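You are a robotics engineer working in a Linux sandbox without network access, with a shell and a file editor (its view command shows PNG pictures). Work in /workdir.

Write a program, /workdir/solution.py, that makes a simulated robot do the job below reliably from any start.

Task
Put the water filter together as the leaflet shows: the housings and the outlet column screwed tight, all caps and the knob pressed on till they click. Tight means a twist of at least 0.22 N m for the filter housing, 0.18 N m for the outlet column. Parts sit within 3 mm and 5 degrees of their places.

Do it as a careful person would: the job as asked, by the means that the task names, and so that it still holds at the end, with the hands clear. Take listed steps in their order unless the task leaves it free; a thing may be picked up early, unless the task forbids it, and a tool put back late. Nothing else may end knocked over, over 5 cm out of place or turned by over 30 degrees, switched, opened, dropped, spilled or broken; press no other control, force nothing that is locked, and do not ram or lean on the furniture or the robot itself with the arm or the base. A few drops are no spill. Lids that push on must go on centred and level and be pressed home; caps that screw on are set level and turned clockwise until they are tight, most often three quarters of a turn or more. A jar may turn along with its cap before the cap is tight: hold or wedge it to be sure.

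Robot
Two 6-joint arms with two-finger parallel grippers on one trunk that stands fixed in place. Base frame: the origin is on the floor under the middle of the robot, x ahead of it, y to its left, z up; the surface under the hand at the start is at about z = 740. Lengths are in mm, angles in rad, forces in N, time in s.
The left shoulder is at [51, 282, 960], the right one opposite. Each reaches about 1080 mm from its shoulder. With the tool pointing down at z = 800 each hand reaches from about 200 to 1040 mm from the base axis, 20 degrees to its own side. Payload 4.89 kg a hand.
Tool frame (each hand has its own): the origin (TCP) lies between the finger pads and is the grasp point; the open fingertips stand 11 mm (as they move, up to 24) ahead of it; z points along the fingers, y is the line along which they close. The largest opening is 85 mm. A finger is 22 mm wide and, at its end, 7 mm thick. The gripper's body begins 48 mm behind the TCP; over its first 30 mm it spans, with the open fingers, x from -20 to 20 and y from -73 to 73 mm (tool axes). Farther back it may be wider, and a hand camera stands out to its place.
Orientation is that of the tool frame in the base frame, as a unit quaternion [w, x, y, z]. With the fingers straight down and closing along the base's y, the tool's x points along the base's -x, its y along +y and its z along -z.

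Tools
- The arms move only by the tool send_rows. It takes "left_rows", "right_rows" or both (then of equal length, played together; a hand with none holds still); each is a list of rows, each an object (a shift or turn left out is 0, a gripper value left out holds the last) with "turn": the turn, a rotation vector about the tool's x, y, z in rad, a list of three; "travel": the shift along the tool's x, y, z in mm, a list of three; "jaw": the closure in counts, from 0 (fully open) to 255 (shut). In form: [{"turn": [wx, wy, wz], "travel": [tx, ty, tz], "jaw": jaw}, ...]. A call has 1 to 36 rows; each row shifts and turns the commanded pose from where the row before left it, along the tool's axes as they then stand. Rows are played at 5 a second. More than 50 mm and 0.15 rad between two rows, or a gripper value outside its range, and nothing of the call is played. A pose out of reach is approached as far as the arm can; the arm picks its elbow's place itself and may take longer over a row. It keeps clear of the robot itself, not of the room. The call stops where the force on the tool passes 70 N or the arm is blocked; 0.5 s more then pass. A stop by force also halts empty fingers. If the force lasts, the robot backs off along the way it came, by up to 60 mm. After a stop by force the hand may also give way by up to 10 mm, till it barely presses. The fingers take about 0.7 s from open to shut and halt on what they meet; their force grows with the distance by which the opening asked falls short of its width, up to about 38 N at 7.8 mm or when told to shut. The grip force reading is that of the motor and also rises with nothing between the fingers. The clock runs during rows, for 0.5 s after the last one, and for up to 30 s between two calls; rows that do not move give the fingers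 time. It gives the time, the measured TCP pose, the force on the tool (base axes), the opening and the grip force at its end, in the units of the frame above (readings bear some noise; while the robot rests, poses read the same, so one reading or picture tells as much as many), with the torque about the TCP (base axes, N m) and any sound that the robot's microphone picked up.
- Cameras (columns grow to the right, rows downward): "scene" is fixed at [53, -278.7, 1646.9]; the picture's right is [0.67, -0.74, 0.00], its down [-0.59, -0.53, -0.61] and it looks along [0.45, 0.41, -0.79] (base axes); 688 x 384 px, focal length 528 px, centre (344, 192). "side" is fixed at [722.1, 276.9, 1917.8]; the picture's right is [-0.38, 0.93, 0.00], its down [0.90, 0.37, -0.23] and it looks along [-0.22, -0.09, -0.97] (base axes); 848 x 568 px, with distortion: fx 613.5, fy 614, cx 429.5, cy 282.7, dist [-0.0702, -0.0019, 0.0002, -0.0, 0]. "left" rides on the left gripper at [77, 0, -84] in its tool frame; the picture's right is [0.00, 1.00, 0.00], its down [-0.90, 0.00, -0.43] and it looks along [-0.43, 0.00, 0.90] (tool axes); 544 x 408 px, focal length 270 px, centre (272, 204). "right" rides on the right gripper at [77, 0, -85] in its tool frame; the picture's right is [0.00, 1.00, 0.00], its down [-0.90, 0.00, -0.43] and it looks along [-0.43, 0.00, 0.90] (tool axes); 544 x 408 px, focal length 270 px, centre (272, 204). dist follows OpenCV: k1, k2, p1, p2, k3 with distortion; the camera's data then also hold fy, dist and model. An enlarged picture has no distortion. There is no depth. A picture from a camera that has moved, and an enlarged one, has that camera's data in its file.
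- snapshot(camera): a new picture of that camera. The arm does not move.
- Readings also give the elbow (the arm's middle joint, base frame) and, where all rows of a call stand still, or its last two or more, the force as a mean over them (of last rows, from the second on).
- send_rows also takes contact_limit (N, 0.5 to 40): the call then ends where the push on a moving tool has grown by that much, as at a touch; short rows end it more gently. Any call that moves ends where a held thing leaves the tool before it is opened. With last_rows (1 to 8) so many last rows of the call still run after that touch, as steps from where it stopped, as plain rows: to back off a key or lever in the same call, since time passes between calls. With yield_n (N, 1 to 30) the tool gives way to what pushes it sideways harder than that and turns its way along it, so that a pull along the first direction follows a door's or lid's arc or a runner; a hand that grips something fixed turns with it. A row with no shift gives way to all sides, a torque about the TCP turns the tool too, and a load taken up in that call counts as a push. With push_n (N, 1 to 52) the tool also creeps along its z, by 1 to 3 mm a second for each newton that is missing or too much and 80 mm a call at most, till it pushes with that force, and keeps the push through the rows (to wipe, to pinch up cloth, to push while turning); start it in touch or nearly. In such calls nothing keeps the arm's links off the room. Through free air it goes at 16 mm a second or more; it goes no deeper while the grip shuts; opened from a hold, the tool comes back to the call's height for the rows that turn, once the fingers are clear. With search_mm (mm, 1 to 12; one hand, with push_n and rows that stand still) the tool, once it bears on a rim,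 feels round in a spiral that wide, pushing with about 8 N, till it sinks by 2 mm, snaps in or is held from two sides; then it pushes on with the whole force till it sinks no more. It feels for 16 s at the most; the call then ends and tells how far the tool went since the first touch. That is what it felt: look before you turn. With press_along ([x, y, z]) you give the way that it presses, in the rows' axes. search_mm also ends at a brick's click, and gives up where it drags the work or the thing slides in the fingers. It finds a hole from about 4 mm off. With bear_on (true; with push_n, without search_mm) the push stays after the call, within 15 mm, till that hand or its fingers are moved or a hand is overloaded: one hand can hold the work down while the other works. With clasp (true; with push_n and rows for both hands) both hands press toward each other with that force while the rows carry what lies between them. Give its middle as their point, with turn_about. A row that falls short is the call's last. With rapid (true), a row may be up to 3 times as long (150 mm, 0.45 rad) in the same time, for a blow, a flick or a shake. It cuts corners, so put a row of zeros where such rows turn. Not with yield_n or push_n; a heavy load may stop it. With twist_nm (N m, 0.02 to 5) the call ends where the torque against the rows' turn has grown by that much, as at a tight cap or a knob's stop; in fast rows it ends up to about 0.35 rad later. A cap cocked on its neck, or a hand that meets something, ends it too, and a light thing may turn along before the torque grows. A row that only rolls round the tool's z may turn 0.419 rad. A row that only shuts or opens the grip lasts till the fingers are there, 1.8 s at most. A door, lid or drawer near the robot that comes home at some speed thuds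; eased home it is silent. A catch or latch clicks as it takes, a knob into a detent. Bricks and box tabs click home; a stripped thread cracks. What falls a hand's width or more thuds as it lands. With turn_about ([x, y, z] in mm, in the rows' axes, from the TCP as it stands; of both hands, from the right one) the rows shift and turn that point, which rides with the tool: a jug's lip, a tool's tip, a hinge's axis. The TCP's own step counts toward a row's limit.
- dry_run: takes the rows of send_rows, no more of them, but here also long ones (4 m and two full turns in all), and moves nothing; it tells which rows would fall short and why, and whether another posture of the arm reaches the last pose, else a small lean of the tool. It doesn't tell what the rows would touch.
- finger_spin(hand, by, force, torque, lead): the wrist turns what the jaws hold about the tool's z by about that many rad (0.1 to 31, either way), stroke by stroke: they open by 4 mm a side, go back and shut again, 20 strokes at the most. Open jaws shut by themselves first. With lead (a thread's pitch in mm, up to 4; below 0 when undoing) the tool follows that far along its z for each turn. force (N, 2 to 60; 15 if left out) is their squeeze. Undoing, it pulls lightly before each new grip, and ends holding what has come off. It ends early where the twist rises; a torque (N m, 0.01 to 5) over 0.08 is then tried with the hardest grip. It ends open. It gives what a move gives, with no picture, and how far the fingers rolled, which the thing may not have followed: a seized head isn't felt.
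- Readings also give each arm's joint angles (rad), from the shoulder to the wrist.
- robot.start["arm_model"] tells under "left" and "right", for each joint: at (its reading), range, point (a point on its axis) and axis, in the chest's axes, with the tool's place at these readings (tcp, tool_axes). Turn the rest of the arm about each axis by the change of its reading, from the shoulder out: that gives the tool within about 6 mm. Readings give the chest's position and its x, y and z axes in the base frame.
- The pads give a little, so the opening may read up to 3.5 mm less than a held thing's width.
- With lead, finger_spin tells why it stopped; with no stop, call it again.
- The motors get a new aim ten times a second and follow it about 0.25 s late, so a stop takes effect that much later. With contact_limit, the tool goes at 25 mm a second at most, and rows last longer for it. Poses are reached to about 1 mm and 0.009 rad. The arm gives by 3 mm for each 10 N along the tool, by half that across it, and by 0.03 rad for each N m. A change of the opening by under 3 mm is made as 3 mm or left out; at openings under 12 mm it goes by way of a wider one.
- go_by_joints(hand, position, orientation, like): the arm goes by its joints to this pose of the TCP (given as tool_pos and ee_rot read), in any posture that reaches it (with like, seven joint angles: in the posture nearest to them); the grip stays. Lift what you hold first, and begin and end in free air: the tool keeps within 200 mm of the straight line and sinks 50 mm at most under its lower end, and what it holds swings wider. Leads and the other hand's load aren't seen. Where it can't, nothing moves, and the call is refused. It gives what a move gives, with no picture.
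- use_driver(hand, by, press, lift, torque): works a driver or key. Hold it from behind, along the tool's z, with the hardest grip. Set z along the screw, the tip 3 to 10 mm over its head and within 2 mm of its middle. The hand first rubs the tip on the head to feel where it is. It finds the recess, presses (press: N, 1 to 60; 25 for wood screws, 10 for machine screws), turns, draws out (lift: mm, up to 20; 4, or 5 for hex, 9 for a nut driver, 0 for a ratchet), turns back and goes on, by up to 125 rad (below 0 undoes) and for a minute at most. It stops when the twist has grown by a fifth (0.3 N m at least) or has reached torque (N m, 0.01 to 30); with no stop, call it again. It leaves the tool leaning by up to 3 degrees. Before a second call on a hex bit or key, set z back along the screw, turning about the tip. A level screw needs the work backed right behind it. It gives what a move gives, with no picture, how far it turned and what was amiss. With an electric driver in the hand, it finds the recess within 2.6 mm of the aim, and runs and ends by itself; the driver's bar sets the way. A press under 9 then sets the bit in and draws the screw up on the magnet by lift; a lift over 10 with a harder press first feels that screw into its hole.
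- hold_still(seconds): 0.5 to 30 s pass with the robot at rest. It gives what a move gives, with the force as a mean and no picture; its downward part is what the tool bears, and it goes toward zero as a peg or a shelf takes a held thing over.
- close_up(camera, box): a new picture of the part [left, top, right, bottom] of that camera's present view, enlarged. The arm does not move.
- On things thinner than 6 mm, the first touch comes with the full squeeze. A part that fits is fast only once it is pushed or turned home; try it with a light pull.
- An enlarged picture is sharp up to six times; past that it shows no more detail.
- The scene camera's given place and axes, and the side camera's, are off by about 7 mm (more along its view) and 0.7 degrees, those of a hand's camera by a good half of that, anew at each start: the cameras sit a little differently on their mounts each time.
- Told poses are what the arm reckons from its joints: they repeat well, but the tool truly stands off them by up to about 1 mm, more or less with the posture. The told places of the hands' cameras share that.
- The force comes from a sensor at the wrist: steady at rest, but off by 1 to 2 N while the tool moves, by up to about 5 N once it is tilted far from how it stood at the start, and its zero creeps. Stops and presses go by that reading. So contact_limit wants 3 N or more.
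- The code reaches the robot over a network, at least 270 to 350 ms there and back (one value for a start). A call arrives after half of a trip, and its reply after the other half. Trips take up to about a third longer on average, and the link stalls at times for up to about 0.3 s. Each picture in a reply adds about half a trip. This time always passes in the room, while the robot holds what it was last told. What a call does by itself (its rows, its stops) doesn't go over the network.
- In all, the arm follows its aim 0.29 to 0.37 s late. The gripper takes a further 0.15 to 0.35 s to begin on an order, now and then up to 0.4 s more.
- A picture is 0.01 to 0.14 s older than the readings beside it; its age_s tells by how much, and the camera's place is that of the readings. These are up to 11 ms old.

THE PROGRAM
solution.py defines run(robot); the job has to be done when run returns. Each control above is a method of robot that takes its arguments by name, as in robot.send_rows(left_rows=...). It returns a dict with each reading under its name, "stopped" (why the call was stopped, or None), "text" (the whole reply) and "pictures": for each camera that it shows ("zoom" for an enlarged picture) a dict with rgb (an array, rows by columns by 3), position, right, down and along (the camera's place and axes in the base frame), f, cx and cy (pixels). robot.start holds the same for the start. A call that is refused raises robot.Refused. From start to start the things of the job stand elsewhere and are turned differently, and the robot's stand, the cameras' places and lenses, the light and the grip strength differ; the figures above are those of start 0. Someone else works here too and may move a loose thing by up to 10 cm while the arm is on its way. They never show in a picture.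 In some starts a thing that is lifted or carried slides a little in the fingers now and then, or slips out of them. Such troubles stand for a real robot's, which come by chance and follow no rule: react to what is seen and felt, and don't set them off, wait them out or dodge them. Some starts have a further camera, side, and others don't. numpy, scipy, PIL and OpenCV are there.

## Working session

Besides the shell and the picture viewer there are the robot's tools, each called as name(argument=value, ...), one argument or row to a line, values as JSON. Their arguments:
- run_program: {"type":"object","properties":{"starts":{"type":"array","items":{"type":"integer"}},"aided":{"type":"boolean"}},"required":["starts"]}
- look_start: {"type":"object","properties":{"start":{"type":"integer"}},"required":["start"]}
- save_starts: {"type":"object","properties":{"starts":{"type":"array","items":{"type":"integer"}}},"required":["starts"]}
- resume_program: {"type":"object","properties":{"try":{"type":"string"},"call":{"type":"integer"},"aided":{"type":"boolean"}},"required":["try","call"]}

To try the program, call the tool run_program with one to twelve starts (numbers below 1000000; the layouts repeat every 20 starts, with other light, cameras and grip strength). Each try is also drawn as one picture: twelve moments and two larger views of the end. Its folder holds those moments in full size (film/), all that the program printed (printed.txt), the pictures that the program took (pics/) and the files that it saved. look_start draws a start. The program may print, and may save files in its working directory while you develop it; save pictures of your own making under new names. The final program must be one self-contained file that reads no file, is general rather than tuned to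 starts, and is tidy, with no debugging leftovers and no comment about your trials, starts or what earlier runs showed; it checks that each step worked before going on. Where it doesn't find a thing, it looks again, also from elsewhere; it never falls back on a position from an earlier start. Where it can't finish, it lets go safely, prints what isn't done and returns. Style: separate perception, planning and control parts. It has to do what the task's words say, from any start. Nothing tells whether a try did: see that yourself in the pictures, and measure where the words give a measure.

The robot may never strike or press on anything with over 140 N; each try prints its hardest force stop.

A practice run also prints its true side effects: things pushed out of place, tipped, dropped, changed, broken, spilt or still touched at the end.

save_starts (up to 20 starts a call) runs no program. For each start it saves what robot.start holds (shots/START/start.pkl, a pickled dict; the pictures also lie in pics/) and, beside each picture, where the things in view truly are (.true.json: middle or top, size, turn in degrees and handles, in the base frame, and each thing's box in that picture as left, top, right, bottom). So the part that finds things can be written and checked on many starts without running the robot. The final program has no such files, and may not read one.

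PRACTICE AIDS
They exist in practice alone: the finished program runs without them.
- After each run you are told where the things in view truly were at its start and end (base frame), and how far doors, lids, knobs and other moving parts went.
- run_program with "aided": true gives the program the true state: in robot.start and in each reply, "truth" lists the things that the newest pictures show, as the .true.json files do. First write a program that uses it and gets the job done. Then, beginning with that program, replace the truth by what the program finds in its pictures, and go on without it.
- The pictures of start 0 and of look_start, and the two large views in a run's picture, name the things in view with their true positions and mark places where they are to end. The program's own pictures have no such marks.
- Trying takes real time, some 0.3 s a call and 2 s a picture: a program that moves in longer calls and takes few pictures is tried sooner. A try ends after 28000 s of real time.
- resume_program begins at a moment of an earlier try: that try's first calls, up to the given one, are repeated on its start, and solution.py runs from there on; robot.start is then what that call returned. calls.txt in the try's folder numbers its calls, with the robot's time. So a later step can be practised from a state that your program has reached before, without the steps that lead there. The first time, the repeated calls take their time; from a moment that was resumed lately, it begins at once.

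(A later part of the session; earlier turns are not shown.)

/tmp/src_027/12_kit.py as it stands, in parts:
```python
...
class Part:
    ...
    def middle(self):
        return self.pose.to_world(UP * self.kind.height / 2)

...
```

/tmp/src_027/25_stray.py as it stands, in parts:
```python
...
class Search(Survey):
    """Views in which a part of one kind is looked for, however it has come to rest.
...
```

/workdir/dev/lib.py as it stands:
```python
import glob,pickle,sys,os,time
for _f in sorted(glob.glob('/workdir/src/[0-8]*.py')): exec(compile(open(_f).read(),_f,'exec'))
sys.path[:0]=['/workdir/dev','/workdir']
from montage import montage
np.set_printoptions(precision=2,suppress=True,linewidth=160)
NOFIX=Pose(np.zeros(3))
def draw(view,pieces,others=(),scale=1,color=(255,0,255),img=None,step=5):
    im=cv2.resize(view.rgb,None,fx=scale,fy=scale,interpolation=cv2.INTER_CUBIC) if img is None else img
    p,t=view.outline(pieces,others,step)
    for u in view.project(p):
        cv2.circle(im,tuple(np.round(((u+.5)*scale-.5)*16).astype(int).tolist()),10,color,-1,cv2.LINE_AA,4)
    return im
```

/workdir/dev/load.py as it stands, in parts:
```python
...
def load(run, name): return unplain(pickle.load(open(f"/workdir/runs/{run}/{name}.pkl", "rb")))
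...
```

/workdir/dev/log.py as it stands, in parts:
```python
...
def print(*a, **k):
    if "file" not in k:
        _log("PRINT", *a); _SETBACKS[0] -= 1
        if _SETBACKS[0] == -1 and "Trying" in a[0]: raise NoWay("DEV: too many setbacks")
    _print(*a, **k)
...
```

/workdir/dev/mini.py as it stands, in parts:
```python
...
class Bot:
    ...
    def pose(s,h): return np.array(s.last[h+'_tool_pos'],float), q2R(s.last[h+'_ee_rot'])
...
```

```bash
cd /workdir && for s in 1 4 8; do echo "#### $s"; sed -n '/==== STEP 0 /,/==== STEP 1 /p' runs/027_start$s/log.txt | grep -v "hardest press.*75 N'} \[" | grep -v "TRUE \(housing\|riser\|filter\|carbon\|resin\|sediment\|outlet\|retainer\)" | cut -c1-210 | head -40; done; echo; sed -n '/==== STEP 19 /,$p' runs/027_start8/log.txt | grep -v "TRUE \(housing\|riser\|filter\|carbon\|resin\|sediment\|outlet\|retainer\)" | cut -c1-210
```

```text
#### 1
c48 t78 ==== STEP 0 inlet cap real 118 cpu 17 rss 426
c48 t78 inlet cap -160.0 left  [719. -68. 768.] -45/-0 40.0 -> [571. 360. 800.] 60/-0 cost 0.1 real 118
c50 t98    sight v001 [718.67 -67.93 739.78] d [-0.57  0.51  0.07] dyaw 0.0 sup 0.77 scale 1.003
c54 t106    take True 19.5 31.8
c55 t108    DROPPED inlet cap at [611.6 115.2 843.6] row 5
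c55 t108 PRINT Trying again: the inlet cap was dropped on purpose.
c61 t115    guesses inlet cap [652, 49, 759]/4:0.35 [644, 83, 827]/9:0.16 [642, 103, 877]/37:0.14 [628, 61, 818]/10:0.06
c67 t134    inspect v002 3 [652, 50, 751]/159:0.24 rest [652, 50, 751]/20:0.24
c73 t151    inspect v005 3 [660, 77, 808]/5:0.10 rest [660, 77, 808]/0:0.10
c79 t169    inspect v008 3 [666, 96, 852]/3:0.11 rest [666, 96, 852]/0:0.11
c96 t199    guesses inlet cap [454, -307, 898]/151:0.84 [484, -327, 749]/159:0.47 [651, 51, 759]/157:0.37 [515, -345, 773]/36:0.15
c102 t220    inspect v011 3 [477, -292, 908]/35:0.09 rest [477, -292, 908]/35:0.09
c108 t241    inspect v014 3 [486, -330, 744]/115:0.09 rest [486, -330, 744]/64:0.09
c115 t262    inspect v017 3 [653, 49, 750]/164:0.35 rest [653, 49, 750]/15:0.35
c115 t262 inlet cap -160.0 left STAGE [656.  47. 769.] 1/-6 40.0 -> [476. 356. 767.] -30/8 cost 3.0 real 363
c117 t277    sight v020 [659.15  49.85 741.27] d [ 4.31 -0.45  0.07] dyaw 0.0 sup 0.20 scale 1.003
c117 t277 PRINT Trying again: the inlet cap is not where it was.
c123 t285    guesses inlet cap [652, 47, 767]/134:0.37 [653, 73, 851]/20:0.15 [631, 49, 816]/145:0.10 [656, 17, 876]/159:0.08
c129 t303    inspect v021 3 [654, 51, 757]/155:0.19 rest [654, 51, 757]/24:0.19
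c135 t321    inspect v024 3 [664, 81, 829]/159:0.14 rest [664, 81, 829]/20:0.14
c141 t339    inspect v027 3 [634, 49, 814]/154:0.03 rest [634, 49, 814]/25:0.03
c158 t369    guesses inlet cap [456, -306, 897]/151:0.83 [485, -328, 747]/159:0.48 [651, 46, 752]/11:0.37 [514, -345, 776]/32:0.19
c164 t391    inspect v030 3 [480, -296, 898]/43:0.10 rest [480, -296, 898]/43:0.10
c170 t412    inspect v033 3 [488, -331, 743]/118:0.14 rest [488, -331, 743]/61:0.14
c177 t432    inspect v036 3 [652, 49, 752]/12:0.24 rest [652, 49, 752]/12:0.24
c177 t432 ==== FAILED the inlet cap is not to be seen
c177 t432 ==== STEP 1 seal real 587 cpu 66 rss 426
#### 4
c48 t75 ==== STEP 0 inlet cap real 116 cpu 16 rss 427
c48 t75 inlet cap -160.0 left  [373. 154. 768.] 0/-0 40.0 -> [490. 356. 800.] 45/-0 cost 0.1 real 117
c50 t90    sight v001 [372.67 154.38 740.08] d [-0.34  0.05  0.04] dyaw 0.0 sup 0.86 scale 1.002
c54 t98    DROPPED inlet cap at [372.5 154.  816.7] row 3
c54 t98 PRINT Trying again: the inlet cap was dropped on purpose.
c60 t105    guesses inlet cap [355, 165, 745]/15:0.71 [325, 166, 829]/2:0.13 [363, 140, 847]/164:0.12 [365, 197, 869]/22:0.10
c66 t123    inspect v002 3 [355, 166, 751]/0:0.64 rest [355, 166, 749]/0:0.64
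c66 t123 inlet cap -160.0 left  [357. 165. 767.] -30/11 29.0 -> [492. 357. 799.] 45/11 cost 3.8 real 180
c68 t131    sight v005 [355.76 165.25 740.29] d [ 0.54 -0.42  0.29] dyaw 0.0 sup 0.56 scale 1.013
c68 t131    SOCKET
c68 t131    take False 29.2 0.1
c68 t131 inlet cap -160.0 left STAGE [369. 162. 766.] -15/45 40.0 -> [383. 185. 764.] 0/-45 cost 1.5 real 196
c70 t137    sight v006 [355.84 165.13 758.32] d [ 0.08 -0.12  0.03] dyaw -0.0 sup 0.95 scale 1.001
c70 t137    SOCKET
c74 t144    take True 19.6 33.0
c76 t148    held  v007 d [0.84 0.17 0.32] turn [ 0.99 -0.16  0.  ] sup 0.82 scale 1.007
c80 t157 PRINT Trying again: something is in the way of the inlet cap.
c81 t157    held  v008 d [-0.11 -0.12  0.67] turn [-0.02  6.46 -0.  ] sup 0.82 scale 0.999
c81 t157 ==== FAILED no free spot for the inlet cap
c82 t157    held  v009 d [-0.02 -0.24  0.73] turn [-0.02  6.49 -0.  ] sup 0.86 scale 0.999
c82 t157 ==== STEP 1 seal real 244 cpu 31 rss 427
#### 8
c48 t75 ==== STEP 0 inlet cap real 123 cpu 17 rss 450
c48 t75 inlet cap -160.0 left  [ 343. -149.  768.] -60/-0 40.0 -> [557. 299. 800.] 45/-0 cost 0.1 real 123
c50 t91    sight v001 [ 342.2  -148.63  740.18] d [-0.65  0.53  0.02] dyaw 0.0 sup 0.76 scale 1.001
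c54 t99    take True 19.5 30.7
c55 t101    DROPPED inlet cap at [418.4  10.8 826.8] row 4
c55 t101 PRINT Trying again: the inlet cap was dropped on purpose.
c61 t109    guesses inlet cap [412, -28, 752]/2:0.78 [355, -15, 875]/9:0.15 [414, -3, 823]/161:0.13 [386, -20, 820]/13:0.10
c67 t127    inspect v002 3 [413, -28, 750]/14:0.36 rest [413, -28, 750]/14:0.36
c73 t146    inspect v005 3 [359, -45, 863]/24:0.05 rest [359, -45, 863]/24:0.05
c79 t163    inspect v008 3 [424, -1, 811]/32:0.05 rest [424, -1, 811]/32:0.05
c96 t193    guesses inlet cap [407, -407, 896]/151:0.84 [412, -28, 750]/176:0.79 [461, -440, 786]/129:0.26 [401, -346, 861]/140:0.26
c102 t213    inspect v011 3 [416, -397, 902]/142:0.15 rest [416, -397, 902]/37:0.15
c109 t235    inspect v014 3 [413, -28, 749]/16:0.37 rest [413, -28, 749]/16:0.37
c116 t255    inspect v017 3 [442, -431, 823]/44:0.11 rest [442, -431, 823]/44:0.11
c116 t255 inlet cap -160.0 right  [418. -28. 769.] -0/16 40.0 -> [557. 299. 801.] 45/-0 cost 0.1 real 365
c118 t262    sight v020 [412.84 -27.71 740.74] d [2.86 0.03 0.03] dyaw 0.0 sup 0.23 scale 1.002
c118 t262 PRINT Trying again: the inlet cap is not where it was.
c125 t274    guesses inlet cap [412, -28, 752]/1:0.82 [374, -287, 883]/142:0.33 [430, -335, 885]/147:0.14 [385, -28, 812]/23:0.12
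c131 t294    inspect v021 3 [412, -28, 748]/167:0.46 rest [412, -28, 748]/12:0.46
c131 t294 inlet cap -160.0 left  [416. -27. 767.] 15/12 40.0 -> [557. 299. 800.] 45/-0 cost 0.5 real 414
c133 t300    sight v024 [412.93 -26.62 739.66] d [2.85 1.53 0.02] dyaw -0.0 sup 0.24 scale 1.001
c133 t300 PRINT Trying again: the inlet cap is not where it was.
c139 t308    guesses inlet cap [413, -28, 752]/2:0.80 [374, -287, 885]/128:0.22 [385, -27, 815]/29:0.13 [414, -1, 854]/9:0.12
c146 t332    inspect v025 3 [373, -288, 884]/36:0.00 rest [373, -288, 884]/36:0.00
c153 t355    inspect v028 3 [384, -25, 813]/31:0.05 rest [384, -25, 813]/31:0.05
c159 t372    inspect v031 3 [429, 9, 844]/4:0.05 rest [429, 9, 844]/0:0.05
c176 t403    guesses inlet cap [407, -407, 895]/150:0.83 [412, -28, 752]/2:0.78 [430, -335, 883]/154:0.23 [418, -380, 798]/136:0.18
c182 t424    inspect v034 3 [416, -397, 902]/146:0.16 rest [416, -397, 902]/33:0.16
c188 t441    inspect v037 3 [437, -360, 877]/156:0.08 rest [437, -360, 877]/23:0.08
c194 t459    inspect v040 3 [439, -425, 818]/88:0.08 rest [439, -425, 818]/89:0.08
c194 t459 ==== FAILED the inlet cap is not to be seen
c194 t459 ==== STEP 1 seal real 641 cpu 63 rss 450

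c908 t2393 ==== STEP 19 knob real 4117 cpu 236 rss 450
c908 t2393 knob 146.0 right  [ 582. -240.  768.] 0/0 50.0 -> [548.  -5. 940.] 30/0 cost 0.6 real 4117
c910 t2398    sight v173 [ 581.35 -238.9   740.39] d [-0.3   0.79  0.07] dyaw -0.0 sup 0.71 scale 1.003
c914 t2407       send_rows {} {'stopped': 'stopped in row 3 (right hand): the held thing left the tool; the commanded pose is now the measured one'} [581.1, -239.1, 816.4] F [-0.5, -0.3, 0.3] open 0.0
c914 t2407 PRINT Trying again: the knob has slipped out.
c920 t2414    guesses knob [552, -227, 747]/171:0.48 [453, -476, 833]/40:0.37 [472, -155, 879]/150:0.32 [404, -154, 751]/174:0.25
c926 t2434    inspect v174 3 [553, -229, 755]/94:0.39 rest [553, -229, 755]/89:0.39
c932 t2454    inspect v177 3 [473, -506, 819]/1:0.08 rest [473, -506, 819]/0:0.08
c938 t2471    inspect v180 3 [453, -148, 879]/159:0.04 rest [453, -148, 879]/20:0.04
c956 t2507    guesses knob [552, -227, 750]/161:0.44 [249, -317, 884]/95:0.24 [245, 211, 867]/149:0.22 [236, -550, 813]/169:0.20
c962 t2527    inspect v183 3 [552, -227, 754]/23:0.21 rest [552, -227, 754]/23:0.21
c968 t2548    inspect v186 3 [216, -313, 883]/140:0.05 rest [216, -313, 883]/39:0.05
c975 t2567    inspect v189 3 [246, 183, 873]/138:0.05 rest [246, 183, 873]/41:0.05
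c975 t2567 knob 146.0 right STAGE [ 544. -219.  766.] 131/45 50.0 -> [ 578. -211.  763.] 105/-45 cost 2.0 real 4347
c978 t2579    sight v192 [ 558.1  -234.85  755.03] d [-1.56  1.57  0.03] dyaw -0.4 sup 0.63 scale 1.001
c982 t2588    take True 29.6 30.9
c983 t2589    DROPPED knob at [ 547.  -216.1  814.7] row 1
c983 t2589 PRINT Trying again: the knob was dropped on purpose.
c989 t2599    guesses knob [554, -230, 749]/158:0.48 [443, -472, 841]/43:0.31 [467, -148, 874]/108:0.27 [403, -153, 750]/161:0.27
c995 t2619    inspect v193 3 [553, -229, 750]/157:0.21 rest [553, -229, 750]/22:0.21
c1001 t2639    inspect v196 3 [442, -491, 835]/26:0.04 rest [442, -491, 835]/26:0.04
c1007 t2656    inspect v199 3 [464, -178, 870]/71:0.03 rest [464, -178, 870]/71:0.03
c1025 t2691    guesses knob [552, -230, 752]/126:0.38 [247, -316, 870]/84:0.28 [247, 398, 882]/78:0.26 [249, 165, 891]/8:0.23
c1031 t2712    inspect v202 3 [552, -226, 753]/150:0.22 rest [552, -226, 753]/29:0.22
c1037 t2732    inspect v205 3 [218, -319, 881]/118:0.03 rest [218, -319, 881]/61:0.03
c1044 t2752    inspect v208 3 [227, 379, 883]/41:0.05 rest [227, 379, 883]/41:0.05
c1044 t2752 ==== FAILED the knob is not to be seen
```

```bash
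cd /workdir && python3 dev/montage.py 4 400 n runs/027_start1/v01[789]*.jpg runs/027_start1/v020*.jpg runs/027_start8/v01[456]*.jpg runs/027_start8/v020*.jpg runs/027_start8/v19[2345]*.jpg; cat src/25_stray.py src/26_measure.py
```

```text
# --------------------------------------------------------------------------------------
# Perception: a part that has fallen or been moved
# --------------------------------------------------------------------------------------

def cylinder_outlines(view, feet, axes, radius, length):
    """For many poses of a cylinder, points round its outline in the view and the outward directions there."""
    sight = unit(feet + axes * length / 2 - view.pose.p)
    side = unit(np.cross(axes, sight) + 1e-9)
    ahead, rim = np.cross(sight, side), np.cross(axes, side)
    rim *= np.sign(dot(rim, ahead))[:, None]
    stretches = np.linspace(0, length, 2 + int(length / 14))
    arcs = np.linspace(0, math.pi, 3 + int(radius / 5))[1:-1]
    angles = np.r_[0 * stretches, 0 * stretches + math.pi, arcs, -arcs][:, None]
    heights = np.r_[stretches, stretches, 0 * arcs + length, 0 * arcs][:, None]
    across = np.cos(angles) * side[:, None]
    points = feet[:, None] + heights * axes[:, None] + radius * (across + np.sin(angles) * rim[:, None])
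    return points, across + np.sin(angles) * ahead[:, None]


def resemblance(kind, feet, rotations, view, masks, blur):
    """How well a view's colours and edges, blurred by so many mm, bear out each of many poses of a part."""
    axes, pixel, colours, edges = rotations[:, :, 2], view.pixel_size(feet.mean(0)), [], []
    for patch in kind.patches:
        mask = cv2.GaussianBlur(masks[patch.colour], (0, 0), blur / pixel)
        core = feet[:, None] + patch.core @ rotations.transpose(0, 2, 1)
        points, outward = cylinder_outlines(view, feet + axes * patch.low, axes, patch.radius, patch.high - patch.low)
        uv = view.project(points)
        normals = unit(view.project(points + outward) - uv)
        inside, around = (sample(mask, where, cv2.BORDER_CONSTANT).mean(1)
                          for where in (view.project(core), uv + normals * (2 + blur) / pixel))
        colours.append(inside - 0.5 * patch.stands_out * around)
        strength = view.edge_strength(uv, normals, max(FINE_BLUR, round(0.7 * blur / pixel, 1)))
        edges.append(strength / (strength + 8))
    return jointly(colours) * (0.15 + np.concatenate(edges, 1).mean(1))


class Search(Survey):
    """Views in which a part of one kind is looked for, however it has come to rest.

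    A part's mark is the middle of its first patch.
    """

    def __init__(self, views, tone, kind, scene):
        super().__init__(views, tone)
        self.kind, self.known, self.floors = kind, scene.things(), scene.floors()
        self.mark = UP * (kind.patches[0].low + kind.patches[0].high) / 2
        self.ignore(scene.lookalikes(kind))

    def spots(self, expected):
        """The points at which the views agree on a blob of the mark's colour and size."""
        patch = self.kind.patches[0]
        size = math.hypot(patch.radius, (patch.high - patch.low) / 2)
        heights = np.arange(4.0, BOSS_TOP + patch.high + 80 * bool(self.kind.socket), 7.0)
        planes = (self.layers(patch.colour, height) for height in heights)
        scores = np.stack([contrast(np.float32(values.sum(0) / (seen.sum(0) + 1)), annulus(0, size),
                                    annulus(size + 4, size + 14)) for values, seen in planes], -1)
        return [GRID[i] + UP * heights[scores[i].argmax()] for i in peaks(scores.max(-1) * expected, size + 20, 0.02, 8)]

    def rough_poses(self, spot, views):
        """Distinct poses with the mark near the spot: many are varied at random, and the worse half dropped in turn."""
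        kind, random = self.kind, np.random.default_rng(0)
        masks = [{patch.colour: np.float32(self.masks[i][patch.colour] * self.clear[i]) for patch in kind.patches}
                 for i in map(self.views.index, views)]
        spine = np.concatenate([piece.at.to_world(np.outer(piece.span, UP)) for piece in kind.model])
        rotations = Rotation.from_quat(random.normal(size=(1536, 4))).as_matrix()
        marks = np.tile(spot, (len(rotations), 1))
        for blur in (4.0, 4.0, 3.0, 2.0, 1.5, 1.0, 1.0):
            count = 6144 // len(marks)
            stride = blur * random.uniform(size=(6144, 1)) * (np.arange(6144) % count > 0)[:, None]
            marks = np.repeat(marks, count, 0) + 2.0 * stride * random.normal(size=(6144, 3))
            rotations = turn(0.04 * stride * random.normal(size=(6144, 3))) @ np.repeat(rotations, count, 0)
            feet = marks - rotations @ self.mark
            sunk = -distance_to(self.floors, feet[:, None] + spine @ rotations.transpose(0, 2, 1), 1.0).min(1)
            scores = sum(resemblance(kind, feet, rotations, *seen, blur) for seen in zip(views, masks)) * ramp(sunk, 6, 0)
            best = np.arange(0, 6144, count) + scores.reshape(-1, count).argmax(1)
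            best = best[np.argsort(-scores[best])[:len(best) // 2]]
            marks, rotations = marks[best], rotations[best]
        poses, told_by = [], [0, 2] if kind is SPOUT else [2]
        for mark, rotation in zip(marks, rotations):
            if all((np.abs((rotation * pose.R).sum(0))[told_by] < 0.97).any() for pose in poses):
                poses.append(Pose(mark - rotation @ self.mark, rotation))
        return poses[:3] + [Pose(marks[0] - self.mark)] * bool(kind.socket)

    def judged(self, pose, views):
        fit = fit_part(Part(self.kind, pose), views, 2.5, self.known, freely=True)
        looks = likeness(Part(self.kind, fit.pose), self.views, self.masks, self.clear)
        return Part(self.kind, fit.pose, math.sqrt(looks) * fit.support)

    def best_at(self, spot, poses=()):
        """The likeliest part with its mark near the spot, or at one of the given poses."""
        views = self.nearest_views(spot, 4)
        parts = [self.judged(pose, views) for pose in (self.rough_poses(spot, views) + list(poses) if views else ())]
        return max(parts, key=lambda part: part.score, default=Part(self.kind, Pose(spot - self.mark), 0.0))

    def guesses(self, expected):
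        """The parts that the views may show, the likeliest first."""
        parts = [self.best_at(spot) for spot in self.spots(expected)]
        parts += [self.judged(part.pose, self.nearest_views(part.middle, 4) or self.views)
                  for part in self.find(self.kind, expected, self.known)[:2]]
        return apart([replace(part, score=part.score * value_at(expected, part.middle)) for part in parts])


def at_rest(part):
    """The part with an end up that may be its top, and lying or standing level where it nearly does."""
    kind, pose = part.kind, part.pose
    if len(kind.patches) == 1 and kind is not SPOUT and pose.axis[2] < 0:
        pose = part.upended.pose
    lean, yaw = pose.lean, yaw_of(pose.axis)
    nearest = math.pi / 2 * round(2 * lean / math.pi)
    if abs(lean - nearest) > min(0.14, 3.0 / max(kind.height, 2 * kind.radius)) or kind is SPOUT and nearest:
        return replace(part, pose=pose)
    level = part.middle[2] - Part(kind, resting(kind, part.middle, nearest)).middle[2]
    level = next((floor for floor in (0.0, kind.rest, DECK, BOSS_TOP) if abs(level - floor) < 3.0), level)
    return replace(part, pose=resting(kind, part.middle, nearest, yaw_of(pose.R[:, 0]) if kind is SPOUT else yaw, level))


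# --------------------------------------------------------------------------------------
# Perception: close measurements
# --------------------------------------------------------------------------------------

def calibrate(stations, base):
    """A hand camera's true pose on its mount, relative to the told one, from views of the bosses.

    stations are lists of views taken with the TCP at one place; base is roughly known.
    """
    sightings = []
    for station, views in enumerate(stations):
        for view, boss in itertools.product(views, BOSSES):
            if view.contains(view.project(base.to_world(boss.at.p + UP * BOSS_TOP)), 20):
                fit = fit_solid([view], [boss], [base], (10, 10, 5, 0, 0, 0), 12, size_sigma=0)
                points, tangents = view.outline(placed([boss], fit.pose))
                if fit.support > 0.45:
                    sightings.append((view, station, fit.pose.to_local(points), view.match_edges(points, tangents, 1.5)))

    def unpack(x):
        return Pose(x[:3], turn(x[3:6])), Pose(base.p + [x[6], x[7], 0], turn(UP * x[8]) @ base.R), x[9:].reshape(-1, 3)

    def residuals(x):
        correction, pose, offsets = unpack(x)
        terms = [x[:3] / 5, x[3:6] / 0.008, x[6:9] / (20, 20, 0.1), x[9:] / 0.25]
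        for view, station, points, (edges, normals, weight) in sightings:
            error = dot(view.project(pose.to_world(points) + offsets[station], view.told @ correction) - edges, normals)
            terms.append(error / np.sqrt(1 + np.abs(error)) * np.sqrt(weight * 30 / len(error)) / 0.4)
        return np.concatenate(terms)

    return unpack(least_squares(residuals, np.zeros(9 + 3 * len(stations))).x)[:2]


def likelier(expected, other, lead):
    """The expected fit, unless the other has more support by that lead."""
    return other if other.support > expected.support + lead else expected


def fit_held(view, tool, kind, hold):
    """Where a held part lies in the tool's frame; it is taken to have stayed unless it has clearly slid."""
    model = placed(kind.model, hold)
    if kind.squash:
        model = [replace(piece, squash=1 - kind.squash / kind.width) for piece in model]
    droop = 0.08 if kind.aside else 0.006
    twist = 0.1 if kind is SPOUT else 0.04 if kind.aside else 0.0
    size_sigma = 0.03 if kind.squash else 0.005
    stayed = fit_solid([view], model, [tool], (0.4, 0.4, 0.5, droop, 0.015, twist), 3.0, (), tool.R, size_sigma)
    guesses = [tool @ Pose(np.zeros(3), turn((0.0, tilt, 0.0))) for tilt in (0.0, -0.1, 0.1, -0.22, 0.22, -0.36, 0.36)]
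    slid = fit_solid([view], model, guesses, (2.5, 0.6, 5.0, droop, 0.1, twist), 10.0, (), tool.R, size_sigma)
    fit = likelier(stayed, slid, 0.0 if np.linalg.norm(stayed.pose.p - tool.p) > 2.0 else 0.06)
    return replace(fit, pose=tool.inverse() @ fit.pose @ hold)


def fit_seated(view, kind, seat, others):
    """Where a part lies that has been let go on its guide; a ring may hang cocked."""
    twist, lean = 0.15 * (kind is SPOUT), 0.1 if kind.is_ring else 0.01
    home = fit_solid([view], kind.model, [seat], (0.5, 0.5, 0.7, 0.01, 0.01, twist), 2.0, others)
    guesses = [seat.shifted(UP * rise) for rise in (4.0, 8.0, 12.0, 16.0)]
    if kind.is_ring:
        guesses += [Pose(seat.p + UP * rise, turn(tilt * heading(yaw)))
                    for rise, tilt in ((8.0, 0.3), (13.0, 0.15)) for yaw in np.arange(8) * math.pi / 4]
    return likelier(home, fit_solid([view], kind.model, guesses, (1, 1, 4, lean, lean, twist), 2.0, others), 0.06)


def shows_socket(view, part):
    """Whether a cap that is taken for upright has its hole on top."""
    radius, top = part.kind.socket, part.kind.height
    rim = Round(((radius, top - 0.1), (radius, top)), rims=((radius, top),), sides=False)
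    return fit_solid([view], [rim], [part.pose], (0.5, 0.5, 0.3, 0, 0, 0), 1.0, size_sigma=0.02).support > 0.3


def fit_guide(view, base, stack, guide, others):
    """The base's pose as the stack at one place shows it, and as the guide on top alone does."""
    whole = fit_solid([view], stack, [base], (6, 6, 0.4, 0, 0, 0), 12.0, others)
    if any(guide is piece for piece in BASE_MODEL):
        return whole, whole.pose
    wider = placed([piece for piece in stack if piece.radius > guide.radius + 1], whole.pose)
    alone = fit_solid([view], [guide], [whole.pose], (1, 1, 0.3, 0, 0, 0), 1.2, others + wider)
    return whole, alone.pose if alone.support > LEAST_SUPPORT else whole.pose
```

View /workdir/pics/m.png

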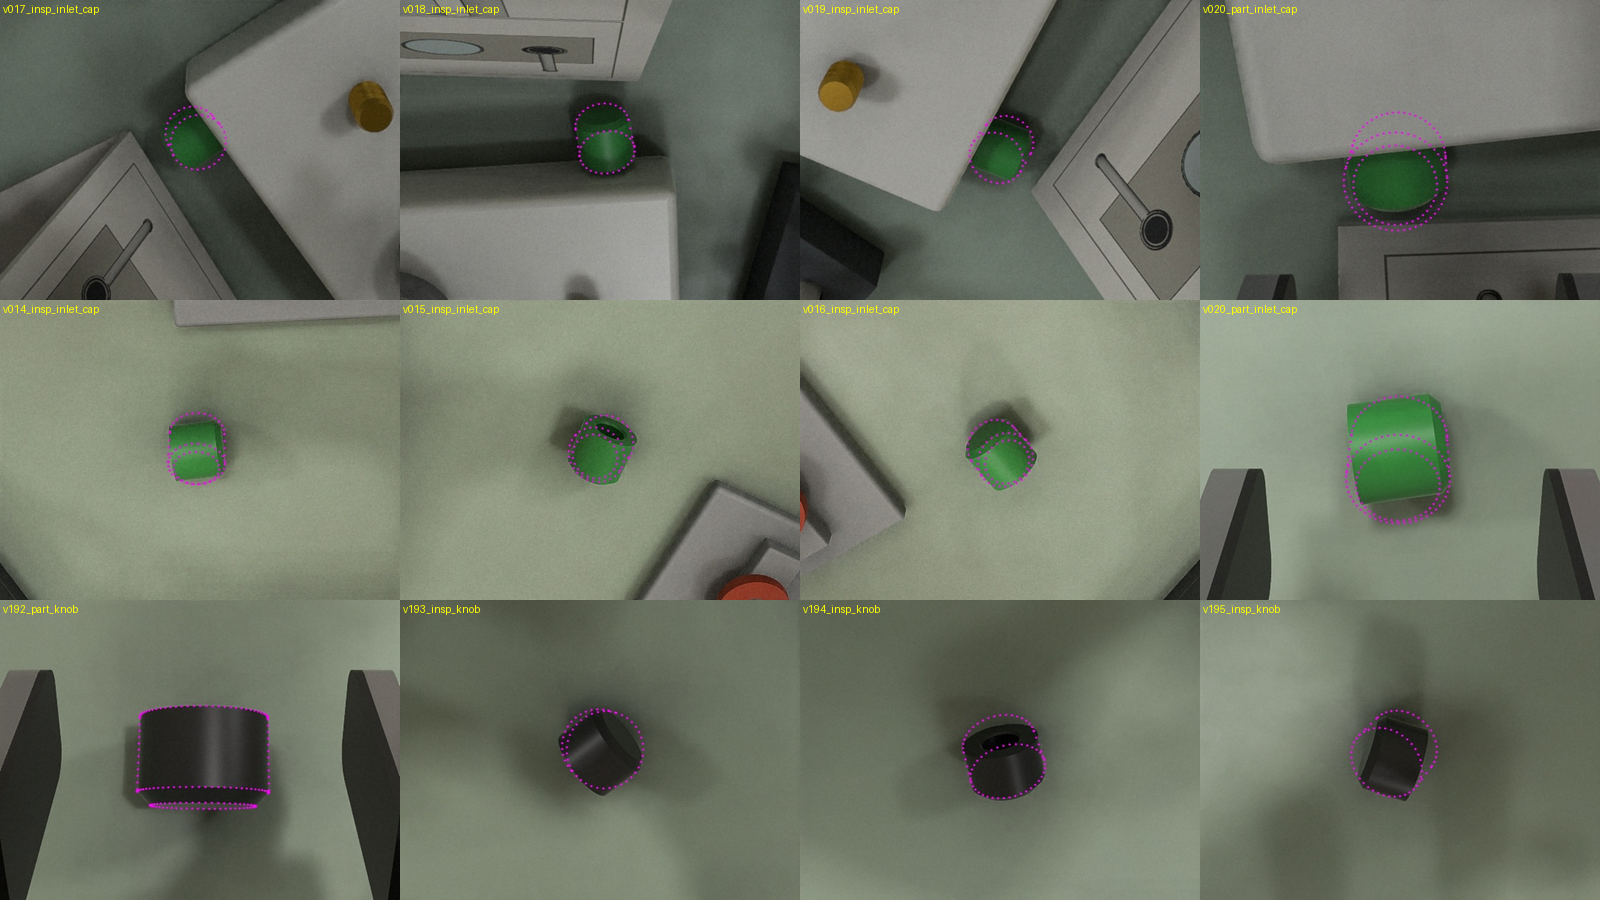

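```bash
cd /workdir && cat dev/load.py dev/f1.py; ls runs/027_start*/insp*.pkl | wc -l; sed -n '/^def fit_part/,/^def [a-z_]*(/p;/^def likeness/,/^def /p' src/24_survey.py; sed -n '/^def fit_solid/,$p' src/20_vision.py; cat src/28_scene.py
```

```text
exec(open('/workdir/dev/lib.py').read())
def unplain(x):
    if isinstance(x, list): return [unplain(y) for y in x]
    if isinstance(x, tuple) and x and isinstance(x[0], str):
        if x[0] == "Kind": return next(k for k in KINDS if k.name == x[1])
        if x[0] == "dict": return {unplain(k): unplain(v) for k, v in x[1]}
        if x[0] == "View": return View(x[1], x[2], unplain(x[3]), unplain(x[4]))
        if x[0] in ("Pose", "Round", "Block", "Part"): return globals()[x[0]](**{k: unplain(v) for k, v in x[1].items()})
    return x
def load(run, name): return unplain(pickle.load(open(f"/workdir/runs/{run}/{name}.pkl", "rb")))
def kinematics_of(st):
    s=pickle.load(open(f'/workdir/shots/{st%20}/start.pkl','rb')); chest=Pose(np.array(s['chest position'],float),np.array(s['chest axes'],float).T)
    return {h:Kinematics(s['arm_model'][h],chest) for h in HANDS}
def state_of(run,i):
    d=load(run,'state%02d'%i)[0]; sc=Scene(d["table"], d["leaflets"], d["base"], d["heights"].astype(np.float32)); sc.rail,sc.loose,sc.fitted=d["rail"],d["loose"],d["fitted"]
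    return sc,Planner(sc,kinematics_of(int(run.split('start')[1]))),d
exec(open('/workdir/dev/load.py').read())
rows=pickle.load(open('/workdir/dev/searches.pkl','rb'))
class Sc:
    def __init__(s,**k): s.__dict__.update(k)
def setup(r):
    run,c,name,truth,old,at=r
    views,kind,known=load(run,'search%d'%c); sc=load(run,'scene'); table,heights,tone=sc[0],sc[3],sc[6]; nl=len(sc[1])
    keep=[replace(q,at=q.at@Pose(UP*15)) for q in known[2:2+nl]]+known[2+nl+5:]
    if kind is COLUMN: keep+=known[2+nl+3:2+nl+5]
    s=Search(views,tone,kind,Sc(things=lambda:known,floors=lambda:[table]+placed([SLAB],sc[2]),lookalikes=lambda k:keep))
    expected=within(table,-10)*ramp(np.linalg.norm(GRID-at_height(at,TABLE_Z),axis=2),400,340)*np.where(heights>45,.5,1)
    return s,kind,known,expected
if __name__=='__main__':
  for n,r in enumerate(rows):
    if r[3] is None or not any(a in r[2] for a in sys.argv[1:]): continue
    t0=time.time(); s,kind,known,expected=setup(r); g=s.guesses(expected); c=np.array(r[3][0])
    k=min(range(len(g)),key=lambda k:flat_distance(g[k].middle,c)); p=at_rest(g[k])
    if k or np.linalg.norm(p.middle-c)>4: print(n,kind.name[:4],'z%d t%d'%(c[2]-740,r[3][1]),'rank',k,'err',*(p.middle-c).round().astype(int),'lean %d'%math.degrees(p.pose.lean),[round(float(o.score),2) for o in g[:5]],'%.0fs'%(time.time()-t0))
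163
def fit_part(part, views, reach, others, freely=False):
    """Fit a part that keeps its height and its lean or, freely, that may change these too."""
    turns = part.kind is SPOUT or abs(part.pose.axis[2]) < 0.9
    yaws = (0.0, -0.12, 0.12) if turns and part.kind is not SPOUT and not freely else (0.0,)
    sigma = (3, 3, 3, 0.12, 0.12, 0.12) if freely else (reach, reach, 0.3, 0, 0, 0.15 * turns)
    centred = Pose(part.pose.p - part.middle, part.pose.R)
    guesses = [Pose(part.middle, turn(UP * yaw)) for yaw in yaws]
    fit = fit_solid(views, placed(part.kind.model, centred), guesses, sigma, reach, others)
    return replace(fit, pose=fit.pose @ centred)
def fit_solid(views, model, guesses, sigma, reach, others=(), frame=np.eye(3), size_sigma=0.005):
    """Fit a rigid model to the edges in the views.

    The best of the guesses, shifted by up to reach mm in the first view, is refined; sigma holds
    how freely it moves along and about the axes of frame. others may hide it.
    """
    sigma = np.maximum(np.r_[sigma, size_sigma], 1e-5)
    first, best = views[0], None
    for guess in guesses:
        points, tangents = first.outline(placed(model, guess), others)
        if len(points) >= 8:
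            shift, score = first.best_shift(points, tangents, reach / first.pixel_size(points.mean(0)))
            if best is None or score > best[0]:
                best = score, guess, points, shift
    if best is None:
        return Fit(guesses[0])
    _, guess, points, shift = best
    fit, local = Fit(guess), np.tile(guess.to_local(points), (2, 1))
    centre = local.mean(0)
    aims = np.tile(first.project(points) + shift, (2, 1)), np.repeat(np.eye(2), len(points), 0), 0.05 + 0 * local[:, 0]
    for _ in range(2):
        fit = solve_motion(fit, guess, sigma, frame, [(first, fit.pose.to_world(local), 0 * local, aims)], 1e4)

    def sighting(view, local, tangents, window):
        points = fit.pose.to_world(centre + fit.scale * (local - centre))
        return view, points, (local - centre) @ fit.pose.R.T, view.match_edges(points, tangents @ fit.pose.R.T, window)

    for window, rounds in ((4.0, 2), (2.5, 3), (1.5, 3)):
        outlines = [(view, *view.outline(placed(model, fit.pose), others)) for view in views]
        outlines = [(view, fit.pose.to_local(p), t @ fit.pose.R) for view, p, t in outlines if len(p)]
        for _ in range(rounds):
            fit = solve_motion(fit, guess, sigma, frame, [sighting(*o, window) for o in outlines], window / 2)
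    if outlines:
        fit.support = float(np.concatenate([sighting(*o, 1.5)[3][2] for o in outlines]).mean())
    return fit


class Scene:
    """What is known of the workplace. The poses of the fitted parts are in the base's frame."""
    ROBOT_STAND = [block((-200, 165), (-510, 510), (0, 799))] + [
        rod((60, side * 420, 799), (60, side * 420, 1030), 76.0) for side in (-1, 1)]

    def __init__(self, table, leaflets, base, heights):
        self.table, self.base = table, base
        depth, length, _ = table.half
        walls = [block((depth, depth + 200), (-2000, 2000), (0, 1500)),
                 block((-2000, 2000), (length, length + 200), (0, 1500))]
        self.leaflets, self.left_wall = leaflets, table.at.p[1] + length
        self.walls = placed(walls, table.at)
        self.relief, self.rail = Relief(heights), []
        self.loose, self.fitted = [], []

    def add_kit(self, parts, heights):
        """Takes in the parts found; what covers the table round those in holders is the low holder."""
        self.loose = list(parts)
        for part in parts:
            if part.kind.holder:
                reach, height = part.kind.holder
                near = np.linalg.norm((GRID - part.pose.p)[..., :2], axis=2) < reach
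                heights = np.where(near, np.minimum(heights, height), heights)
        self.relief = Relief(heights)
        rings = np.array([part.pose.p for part in parts if part.kind.is_ring])
        if len(rings) > 2:
            middle = rings.mean(0)
            frame = upright(middle, 0.0, yaw_of(np.linalg.svd(rings - middle)[2][0]))
            along = frame.to_local(rings)[:, 0]
            self.rail = placed([block((along.min() - 35, along.max() + 35), (-7, 7), (0, SEAL.rest))], frame)

    def loose_of(self, kind):
        return [part for part in self.loose if part.kind is kind]

    def lacks(self, kind):
        """Whether a part of this kind is neither fitted nor known to lie anywhere."""
        return sum(part.kind is kind for part in self.loose + self.fitted) < kind.count

    def lies_seated(self, step):
        """The loose ring that has dropped to this step's seat by itself, or None."""
        seat = seat_pose(self.base, step, step.seat)
        return next((part for part in self.loose_of(step.kind) if step.fixing == "drop" and part.pose.lean < 0.07
                     and np.linalg.norm(part.pose.p - seat.p) < 2.5), None)

    def is_on_table(self, point):
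        return (np.abs(self.table.at.to_local(point))[:2] < self.table.half[:2]).all()

    def assembly(self, x=None):
        """The pieces on the base in its own frame; with x, those at that place only."""
        pieces = BASE_MODEL + [piece for part in self.fitted for piece in part.pieces]
        return [piece for piece in pieces if x is None or flat_distance(piece.at.p, (x, 0)) < 1]

    def on_table(self, without=None):
        loose = [piece for part in self.loose if part is not without for piece in part.pieces]
        return self.leaflets + placed(self.assembly(), self.base) + loose

    def things(self, without=None):
        return self.walls + self.on_table(without)

    def floors(self):
        return [self.table] + self.rail + placed([SLAB], self.base)

    def ground(self):
        """The solids that fingertips may come close to from above."""
        return self.floors() + [self.relief]

    def lookalikes(self, kind):
        """The known things that show in the colours of such a part; the leaflets' print begins over their foot."""
        hues = {patch.hue for patch in kind.patches}
        parts = self.loose + [replace(part, pose=self.base @ part.pose) for part in self.fitted]
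        parts = [part for part in parts if kind is SPOUT or any(patch.hue in hues for patch in part.kind.patches)]
        fixed = BASE_MODEL if kind is SPOUT else STUDS if "yellow" in hues else []
        prints = [replace(sheet, at=sheet.at @ Pose(UP * 15)) for sheet in self.leaflets]
        return prints + placed(fixed, self.base) + [piece for part in parts for piece in part.pieces]

    @contextlib.contextmanager
    def supposing(self, gone, instead):
        """For a while, the scene without some of its loose parts and with others instead."""
        loose, self.loose = self.loose, [part for part in self.loose if part not in gone] + instead
        try:
            yield
        finally:
            self.loose = loose
```

```bash
cd /workdir && cat > dev/g0.py <<'EOF'
exec(open('/workdir/dev/load.py').read())
import glob,re
class Sc:
    def __init__(s,**k): s.__dict__.update(k)
def setup(run,c):
    views,kind,known,look,floors,spot,poses=load(run,'insp%d'%c); tone=load(run,'scene')[6]
    return Search(views,tone,kind,Sc(things=lambda:known,floors=lambda:floors,lookalikes=lambda k:look)),spot,poses
def inspections(pattern='027_start*'):
    out=[]
    for d in sorted(glob.glob('/workdir/runs/'+pattern)):
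        run=d.split('/')[-1]; truths=[]; kind=None
        for l in open(d+'/log.txt'):
            m=re.match(r'c(\d+) t\d+ +(.*)',l)
            if not m: continue
            c,t=int(m.group(1)),m.group(2)
            if k:=re.match(r'guesses ([a-z ]+) \[',t): kind=k.group(1)
            if k:=re.match(r'TRUE ([a-z ]+) \(([^)]*)\) (\S+)',t): truths.append((k.group(1),np.array(eval(k.group(2))),k.group(3)))
            if k:=re.match(r'inspect (v\d+) \d \[([^]]*)\]/(\d+):([\d.]+)',t):
                p=np.array(eval(k.group(2)),float); near=[q for q in truths if kind.split()[-1] in q[0] and np.linalg.norm(q[1]-p)<40]
                out.append((run,c,kind,k.group(1),p,int(k.group(3)),float(k.group(4)),near[-1] if near else None))
    return out
brief=lambda p:"%s/%d:%.2f"%(p.middle.round().astype(int).tolist(),math.degrees(p.pose.lean),p.score)
if __name__=='__main__' and len(sys.argv)==1:
    for r in inspections():
        if r[6]>0.17 or r[7]: print(r[0][4:],r[1],r[2][:8],r[3],r[4].astype(int),r[5],r[6],(r[7][1]-r[4],r[7][2]) if r[7] else '')
EOF
python3 dev/g0.py
```

```text
start0 109 seal v009 [526 189 758] 35 0.82 (array([-1.,  0.,  0.]), '35')
start0 148 seal v017 [550 269 767] 68 0.69 (array([-1., -1.,  1.]), '68')
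start0 167 seal v022 [538 268 761] 42 0.79 (array([0., 0., 0.]), '42')
start0 280 sediment v044 [500 403 776] 0 0.64 (array([-1.,  0.,  0.]), '0')
start0 337 resin ca v056 [667 645 776] 0 0.74 (array([-1.,  0.,  0.]), '0')
start0 369 retainer v064 [428  -6 746] 179 0.93 (array([0., 0., 2.]), '0')
start0 486 housing v082 [406 523 769] 90 0.6 (array([0., 0., 0.]), '90')
start0 571 housing v093 [574 500 796] 0 0.31 (array([ 0., -1.,  1.]), '0')
start0 613 outlet w v100 [472  68 742] 0 0.94 (array([0., 0., 0.]), '0')
start0 649 outlet c v108 [638 -88 813] 0 0.68 
start0 689 spout v115 [ 800 -108  751] 1 0.62 
start0 735 knob v123 [406 -98 749] 0 0.62 
start1 67 inlet ca v002 [652  50 751] 159 0.24 
start1 115 inlet ca v017 [653  49 750] 164 0.35 
start1 129 inlet ca v021 [654  51 757] 155 0.19 
start1 177 inlet ca v036 [652  49 752] 12 0.24 
start1 219 seal v044 [436 119 752] 16 0.77 (array([ 0., -1.,  0.]), '17')
start1 256 seal v052 [447 128 750] 165 0.8 (array([1., 0., 0.]), '15')
start1 325 riser pi v068 [525 -21 799] 0 0.48 
start1 385 carbon c v080 [660 630 777] 0 0.65 (array([ 0.,  0., -1.]), '0')
start1 419 resin ca v088 [469 658 775] 179 0.8 (array([ 0., -1.,  1.]), '0')
start1 500 retainer v102 [ 301 -106  755] 93 0.53 
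start1 589 housing v116 [413 442 769] 90 0.5 (array([ 1., -1.,  0.]), '90')
start1 712 outlet c v136 [557  -3 783] 82 0.73 
start1 794 spout v149 [565 -95 750] 1 0.53 
start10 68 inlet ca v002 [ 260 -101  747] 179 0.86 
start10 109 seal v009 [361 222 759] 0 0.83 (array([ 1.,  0., -1.]), '0')
start10 181 seal v021 [517 185 787] 26 0.71 (array([ 1., -1.,  0.]), '26')
start10 286 riser pi v036 [411  59 746] 89 0.77 (array([ 0., -1.,  0.]), '90')
start10 343 sediment v048 [642 531 776] 0 0.6 
start10 401 retainer v060 [431 108 749] 0 0.76 (array([ 0., -1., -1.]), '0')
start10 444 retainer v067 [ 725 -113  747] 179 0.91 
start10 614 outlet w v091 [353  64 759] 0 0.95 
start10 677 spout v102 [ 514 -106  750] 1 0.56 
start10 740 spout v117 [593 -86 750] 1 0.55 
start10 761 spout v121 [597 -83 751] 3 0.48 (array([36., -3.,  9.]), '0')
start10 798 knob v129 [ 333 -183  751] 0 0.62 
start2 70 inlet ca v002 [786 -85 748] 0 0.92 
start2 254 seal v028 [467 184 758] 0 0.88 (array([ 0., -1.,  0.]), '0')
start2 391 outlet w v048 [466  25 758] 179 0.98 (array([ 1., -1.,  0.]), '0')
start2 472 spout v061 [ 703 -199  756] 84 0.22 (array([-37.,  13.,  -4.]), '90')
start2 509 spout v070 [723 360 748] 10 0.29 
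start2 521 spout v076 [727 271 745] 66 0.47 
start3 67 inlet ca v002 [594   6 781] 0 0.78 
start3 110 seal v009 [559 243 785] 157 0.85 (array([-1.,  0., -1.]), '22')
start3 290 riser pi v034 [615 -90 799] 0 0.46 (array([-1.,  0., -1.]), '0')
start3 406 sediment v058 [556 297 761] 115 0.19 
start3 468 carbon c v074 [523 388 760] 89 0.68 (array([-1.,  0.,  0.]), '90')
start3 522 retainer v084 [508  16 748] 0 0.73 (array([0., 0., 0.]), '0')
start3 574 housing v093 [539 487 770] 90 0.67 (array([-1.,  0., -1.]), '90')
start3 624 housing v104 [604 418 769] 89 0.67 
start3 679 outlet w v113 [465  98 759] 179 0.96 (array([-1.,  1., -1.]), '0')
start3 707 outlet w v120 [606 -10 775] 179 0.88 (array([-1.,  0., -1.]), '180')
start3 751 outlet c v128 [ 764 -130  813] 0 0.61 
start3 795 spout v135 [390  11 750] 0 0.58 (array([ 19., -33.,  10.]), '0')
start3 830 knob v143 [415 -52 750] 0 0.59 
start4 66 inlet ca v002 [355 166 751] 0 0.64 
start4 129 seal v015 [306 250 759] 179 0.87 (array([ 0.,  0., -1.]), '0')
start4 182 seal v026 [495 130 787] 152 0.79 (array([1., 0., 0.]), '27')
start4 274 riser pi v040 [526 -30 799] 0 0.47 
start4 312 riser pi v048 [481 -31 799] 0 0.49 
start4 387 retainer v064 [566  -8 754] 27 0.28 
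start4 425 retainer v073 [567  -8 755] 150 0.28 
start4 438 retainer v079 [ 468 -260  824] 146 0.41 
start4 482 retainer v086 [ 460 -173  749] 0 0.79 (array([ 0.,  0., -1.]), '0')
start4 552 housing v098 [343 486 769] 89 0.65 (array([0., 0., 0.]), '90')
start4 571 housing v102 [444 416 769] 90 0.6 (array([ 0.,  1., -1.]), '90')
start4 589 housing v106 [445 413 769] 90 0.58 (array([0., 0., 0.]), '90')
start4 657 outlet w v117 [304  96 759] 0 0.97 (array([ 1.,  0., -1.]), '0')
start4 718 spout v128 [427 -88 750] 1 0.57 (array([-38.,   2.,  10.]), '0')
start4 755 knob v136 [ 262 -182  748] 179 0.7 
start5 67 inlet ca v002 [562 159 779] 179 0.89 
start5 350 outlet w v045 [382 -34 758] 0 0.96 (array([0., 0., 0.]), '0')
start5 388 outlet c v053 [ 635 -146  814] 0 0.67 
start5 434 spout v060 [ 389 -235  750] 0 0.54 (array([-31.,  22.,  10.]), '0')
start5 475 knob v068 [ 784 -310  750] 0 0.51 
start6 102 seal v009 [413 283 759] 0 0.81 (array([ 1.,  1., -1.]), '0')
start6 142 seal v017 [513 183 787] 154 0.73 (array([1., 1., 0.]), '26')
start6 177 riser pi v025 [501 -19 798] 0 0.45 
start6 209 riser pi v031 [501 -19 798] 0 0.46 
start6 265 carbon c v043 [471 335 792] 90 0.56 (array([1., 1., 0.]), '91')
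start6 310 carbon c v051 [587 476 760] 90 0.56 (array([0., 1., 0.]), '90')
start6 457 housing v076 [695 515 768] 90 0.54 
start6 490 housing v082 [395 543 770] 90 0.45 (array([ 0.,  1., -1.]), '90')
start6 509 housing v086 [534 564 769] 90 0.44 (array([1., 1., 0.]), '90')
start6 533 housing v089 [534 564 769] 90 0.42 (array([1., 1., 0.]), '90')
start6 588 outlet w v098 [513 100 787] 139 0.9 (array([1., 1., 0.]), '41')
start6 606 outlet w v102 [533 107 774] 0 0.92 (array([1., 2., 0.]), '0')
start6 679 knob v117 [384  -5 750] 0 0.53 
start8 67 inlet ca v002 [413 -28 750] 14 0.36 
start8 109 inlet ca v014 [413 -28 749] 16 0.37 
start8 131 inlet ca v021 [412 -28 748] 167 0.46 
start8 257 seal v052 [313 232 759] 0 0.86 (array([-1., -1., -1.]), '0')
start8 321 riser pi v064 [ 453 -137  799] 0 0.48 
start8 364 riser pi v072 [573  99 790] 104 0.54 (array([0., 0., 1.]), '105')
start8 491 retainer v096 [464 -57 748] 179 0.88 (array([ 0., -1.,  0.]), '180')
start8 596 housing v114 [507 396 769] 90 0.55 (array([ 0., -1.,  0.]), '90')
start8 614 housing v118 [493 408 769] 90 0.55 (array([ 0., -1.,  0.]), '90')
start8 702 housing v132 [336 509 769] 90 0.53 (array([ 0., -1.,  0.]), '90')
start8 721 housing v136 [340 461 768] 90 0.61 (array([ 0., -1.,  1.]), '90')
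start8 770 outlet w v145 [333  -2 759] 0 0.97 (array([-1., -1., -1.]), '0')
start8 810 outlet c v153 [415 -13 752] 88 0.73 
start8 881 spout v164 [ 732 -168  750] 1 0.61 
start8 926 knob v174 [ 553 -229  755] 94 0.39 
start8 962 knob v183 [ 552 -227  754] 23 0.21 
start8 995 knob v193 [ 553 -229  750] 157 0.21 
start8 1031 knob v202 [ 552 -226  753] 150 0.22 
start9 66 inlet ca v002 [711 189 747] 179 0.95 
start9 106 seal v009 [488 261 758] 0 0.86 (array([1., 0., 0.]), '0')
start9 152 seal v017 [518 269 752] 163 0.71 (array([ 1.,  0., -1.]), '17')
start9 214 riser pi v029 [507 106 746] 89 0.76 (array([1., 0., 0.]), '90')
start9 276 riser pi v041 [522 112 746] 89 0.75 (array([ 1., -1.,  0.]), '90')
start9 341 sediment v053 [435 540 760] 89 0.75 (array([1., 0., 0.]), '90')
start9 394 carbon c v063 [412 469 760] 88 0.73 (array([2., 0., 0.]), '90')
start9 440 carbon c v072 [462 569 776] 0 0.69 (array([2., 0., 0.]), '0')
start9 496 retainer v084 [427 193 747] 179 0.86 
start9 537 retainer v091 [427 193 748] 0 0.75 
start9 579 retainer v098 [ 497 -156  747] 179 0.93 (array([0., 0., 1.]), '0')
start9 794 housing v121 [466 623 797] 0 0.29 (array([2., 0., 0.]), '0')
start9 916 outlet c v135 [850 -71 760] 95 0.57 
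start9 1000 spout v148 [ 664 -137  750] 0 0.6 
```

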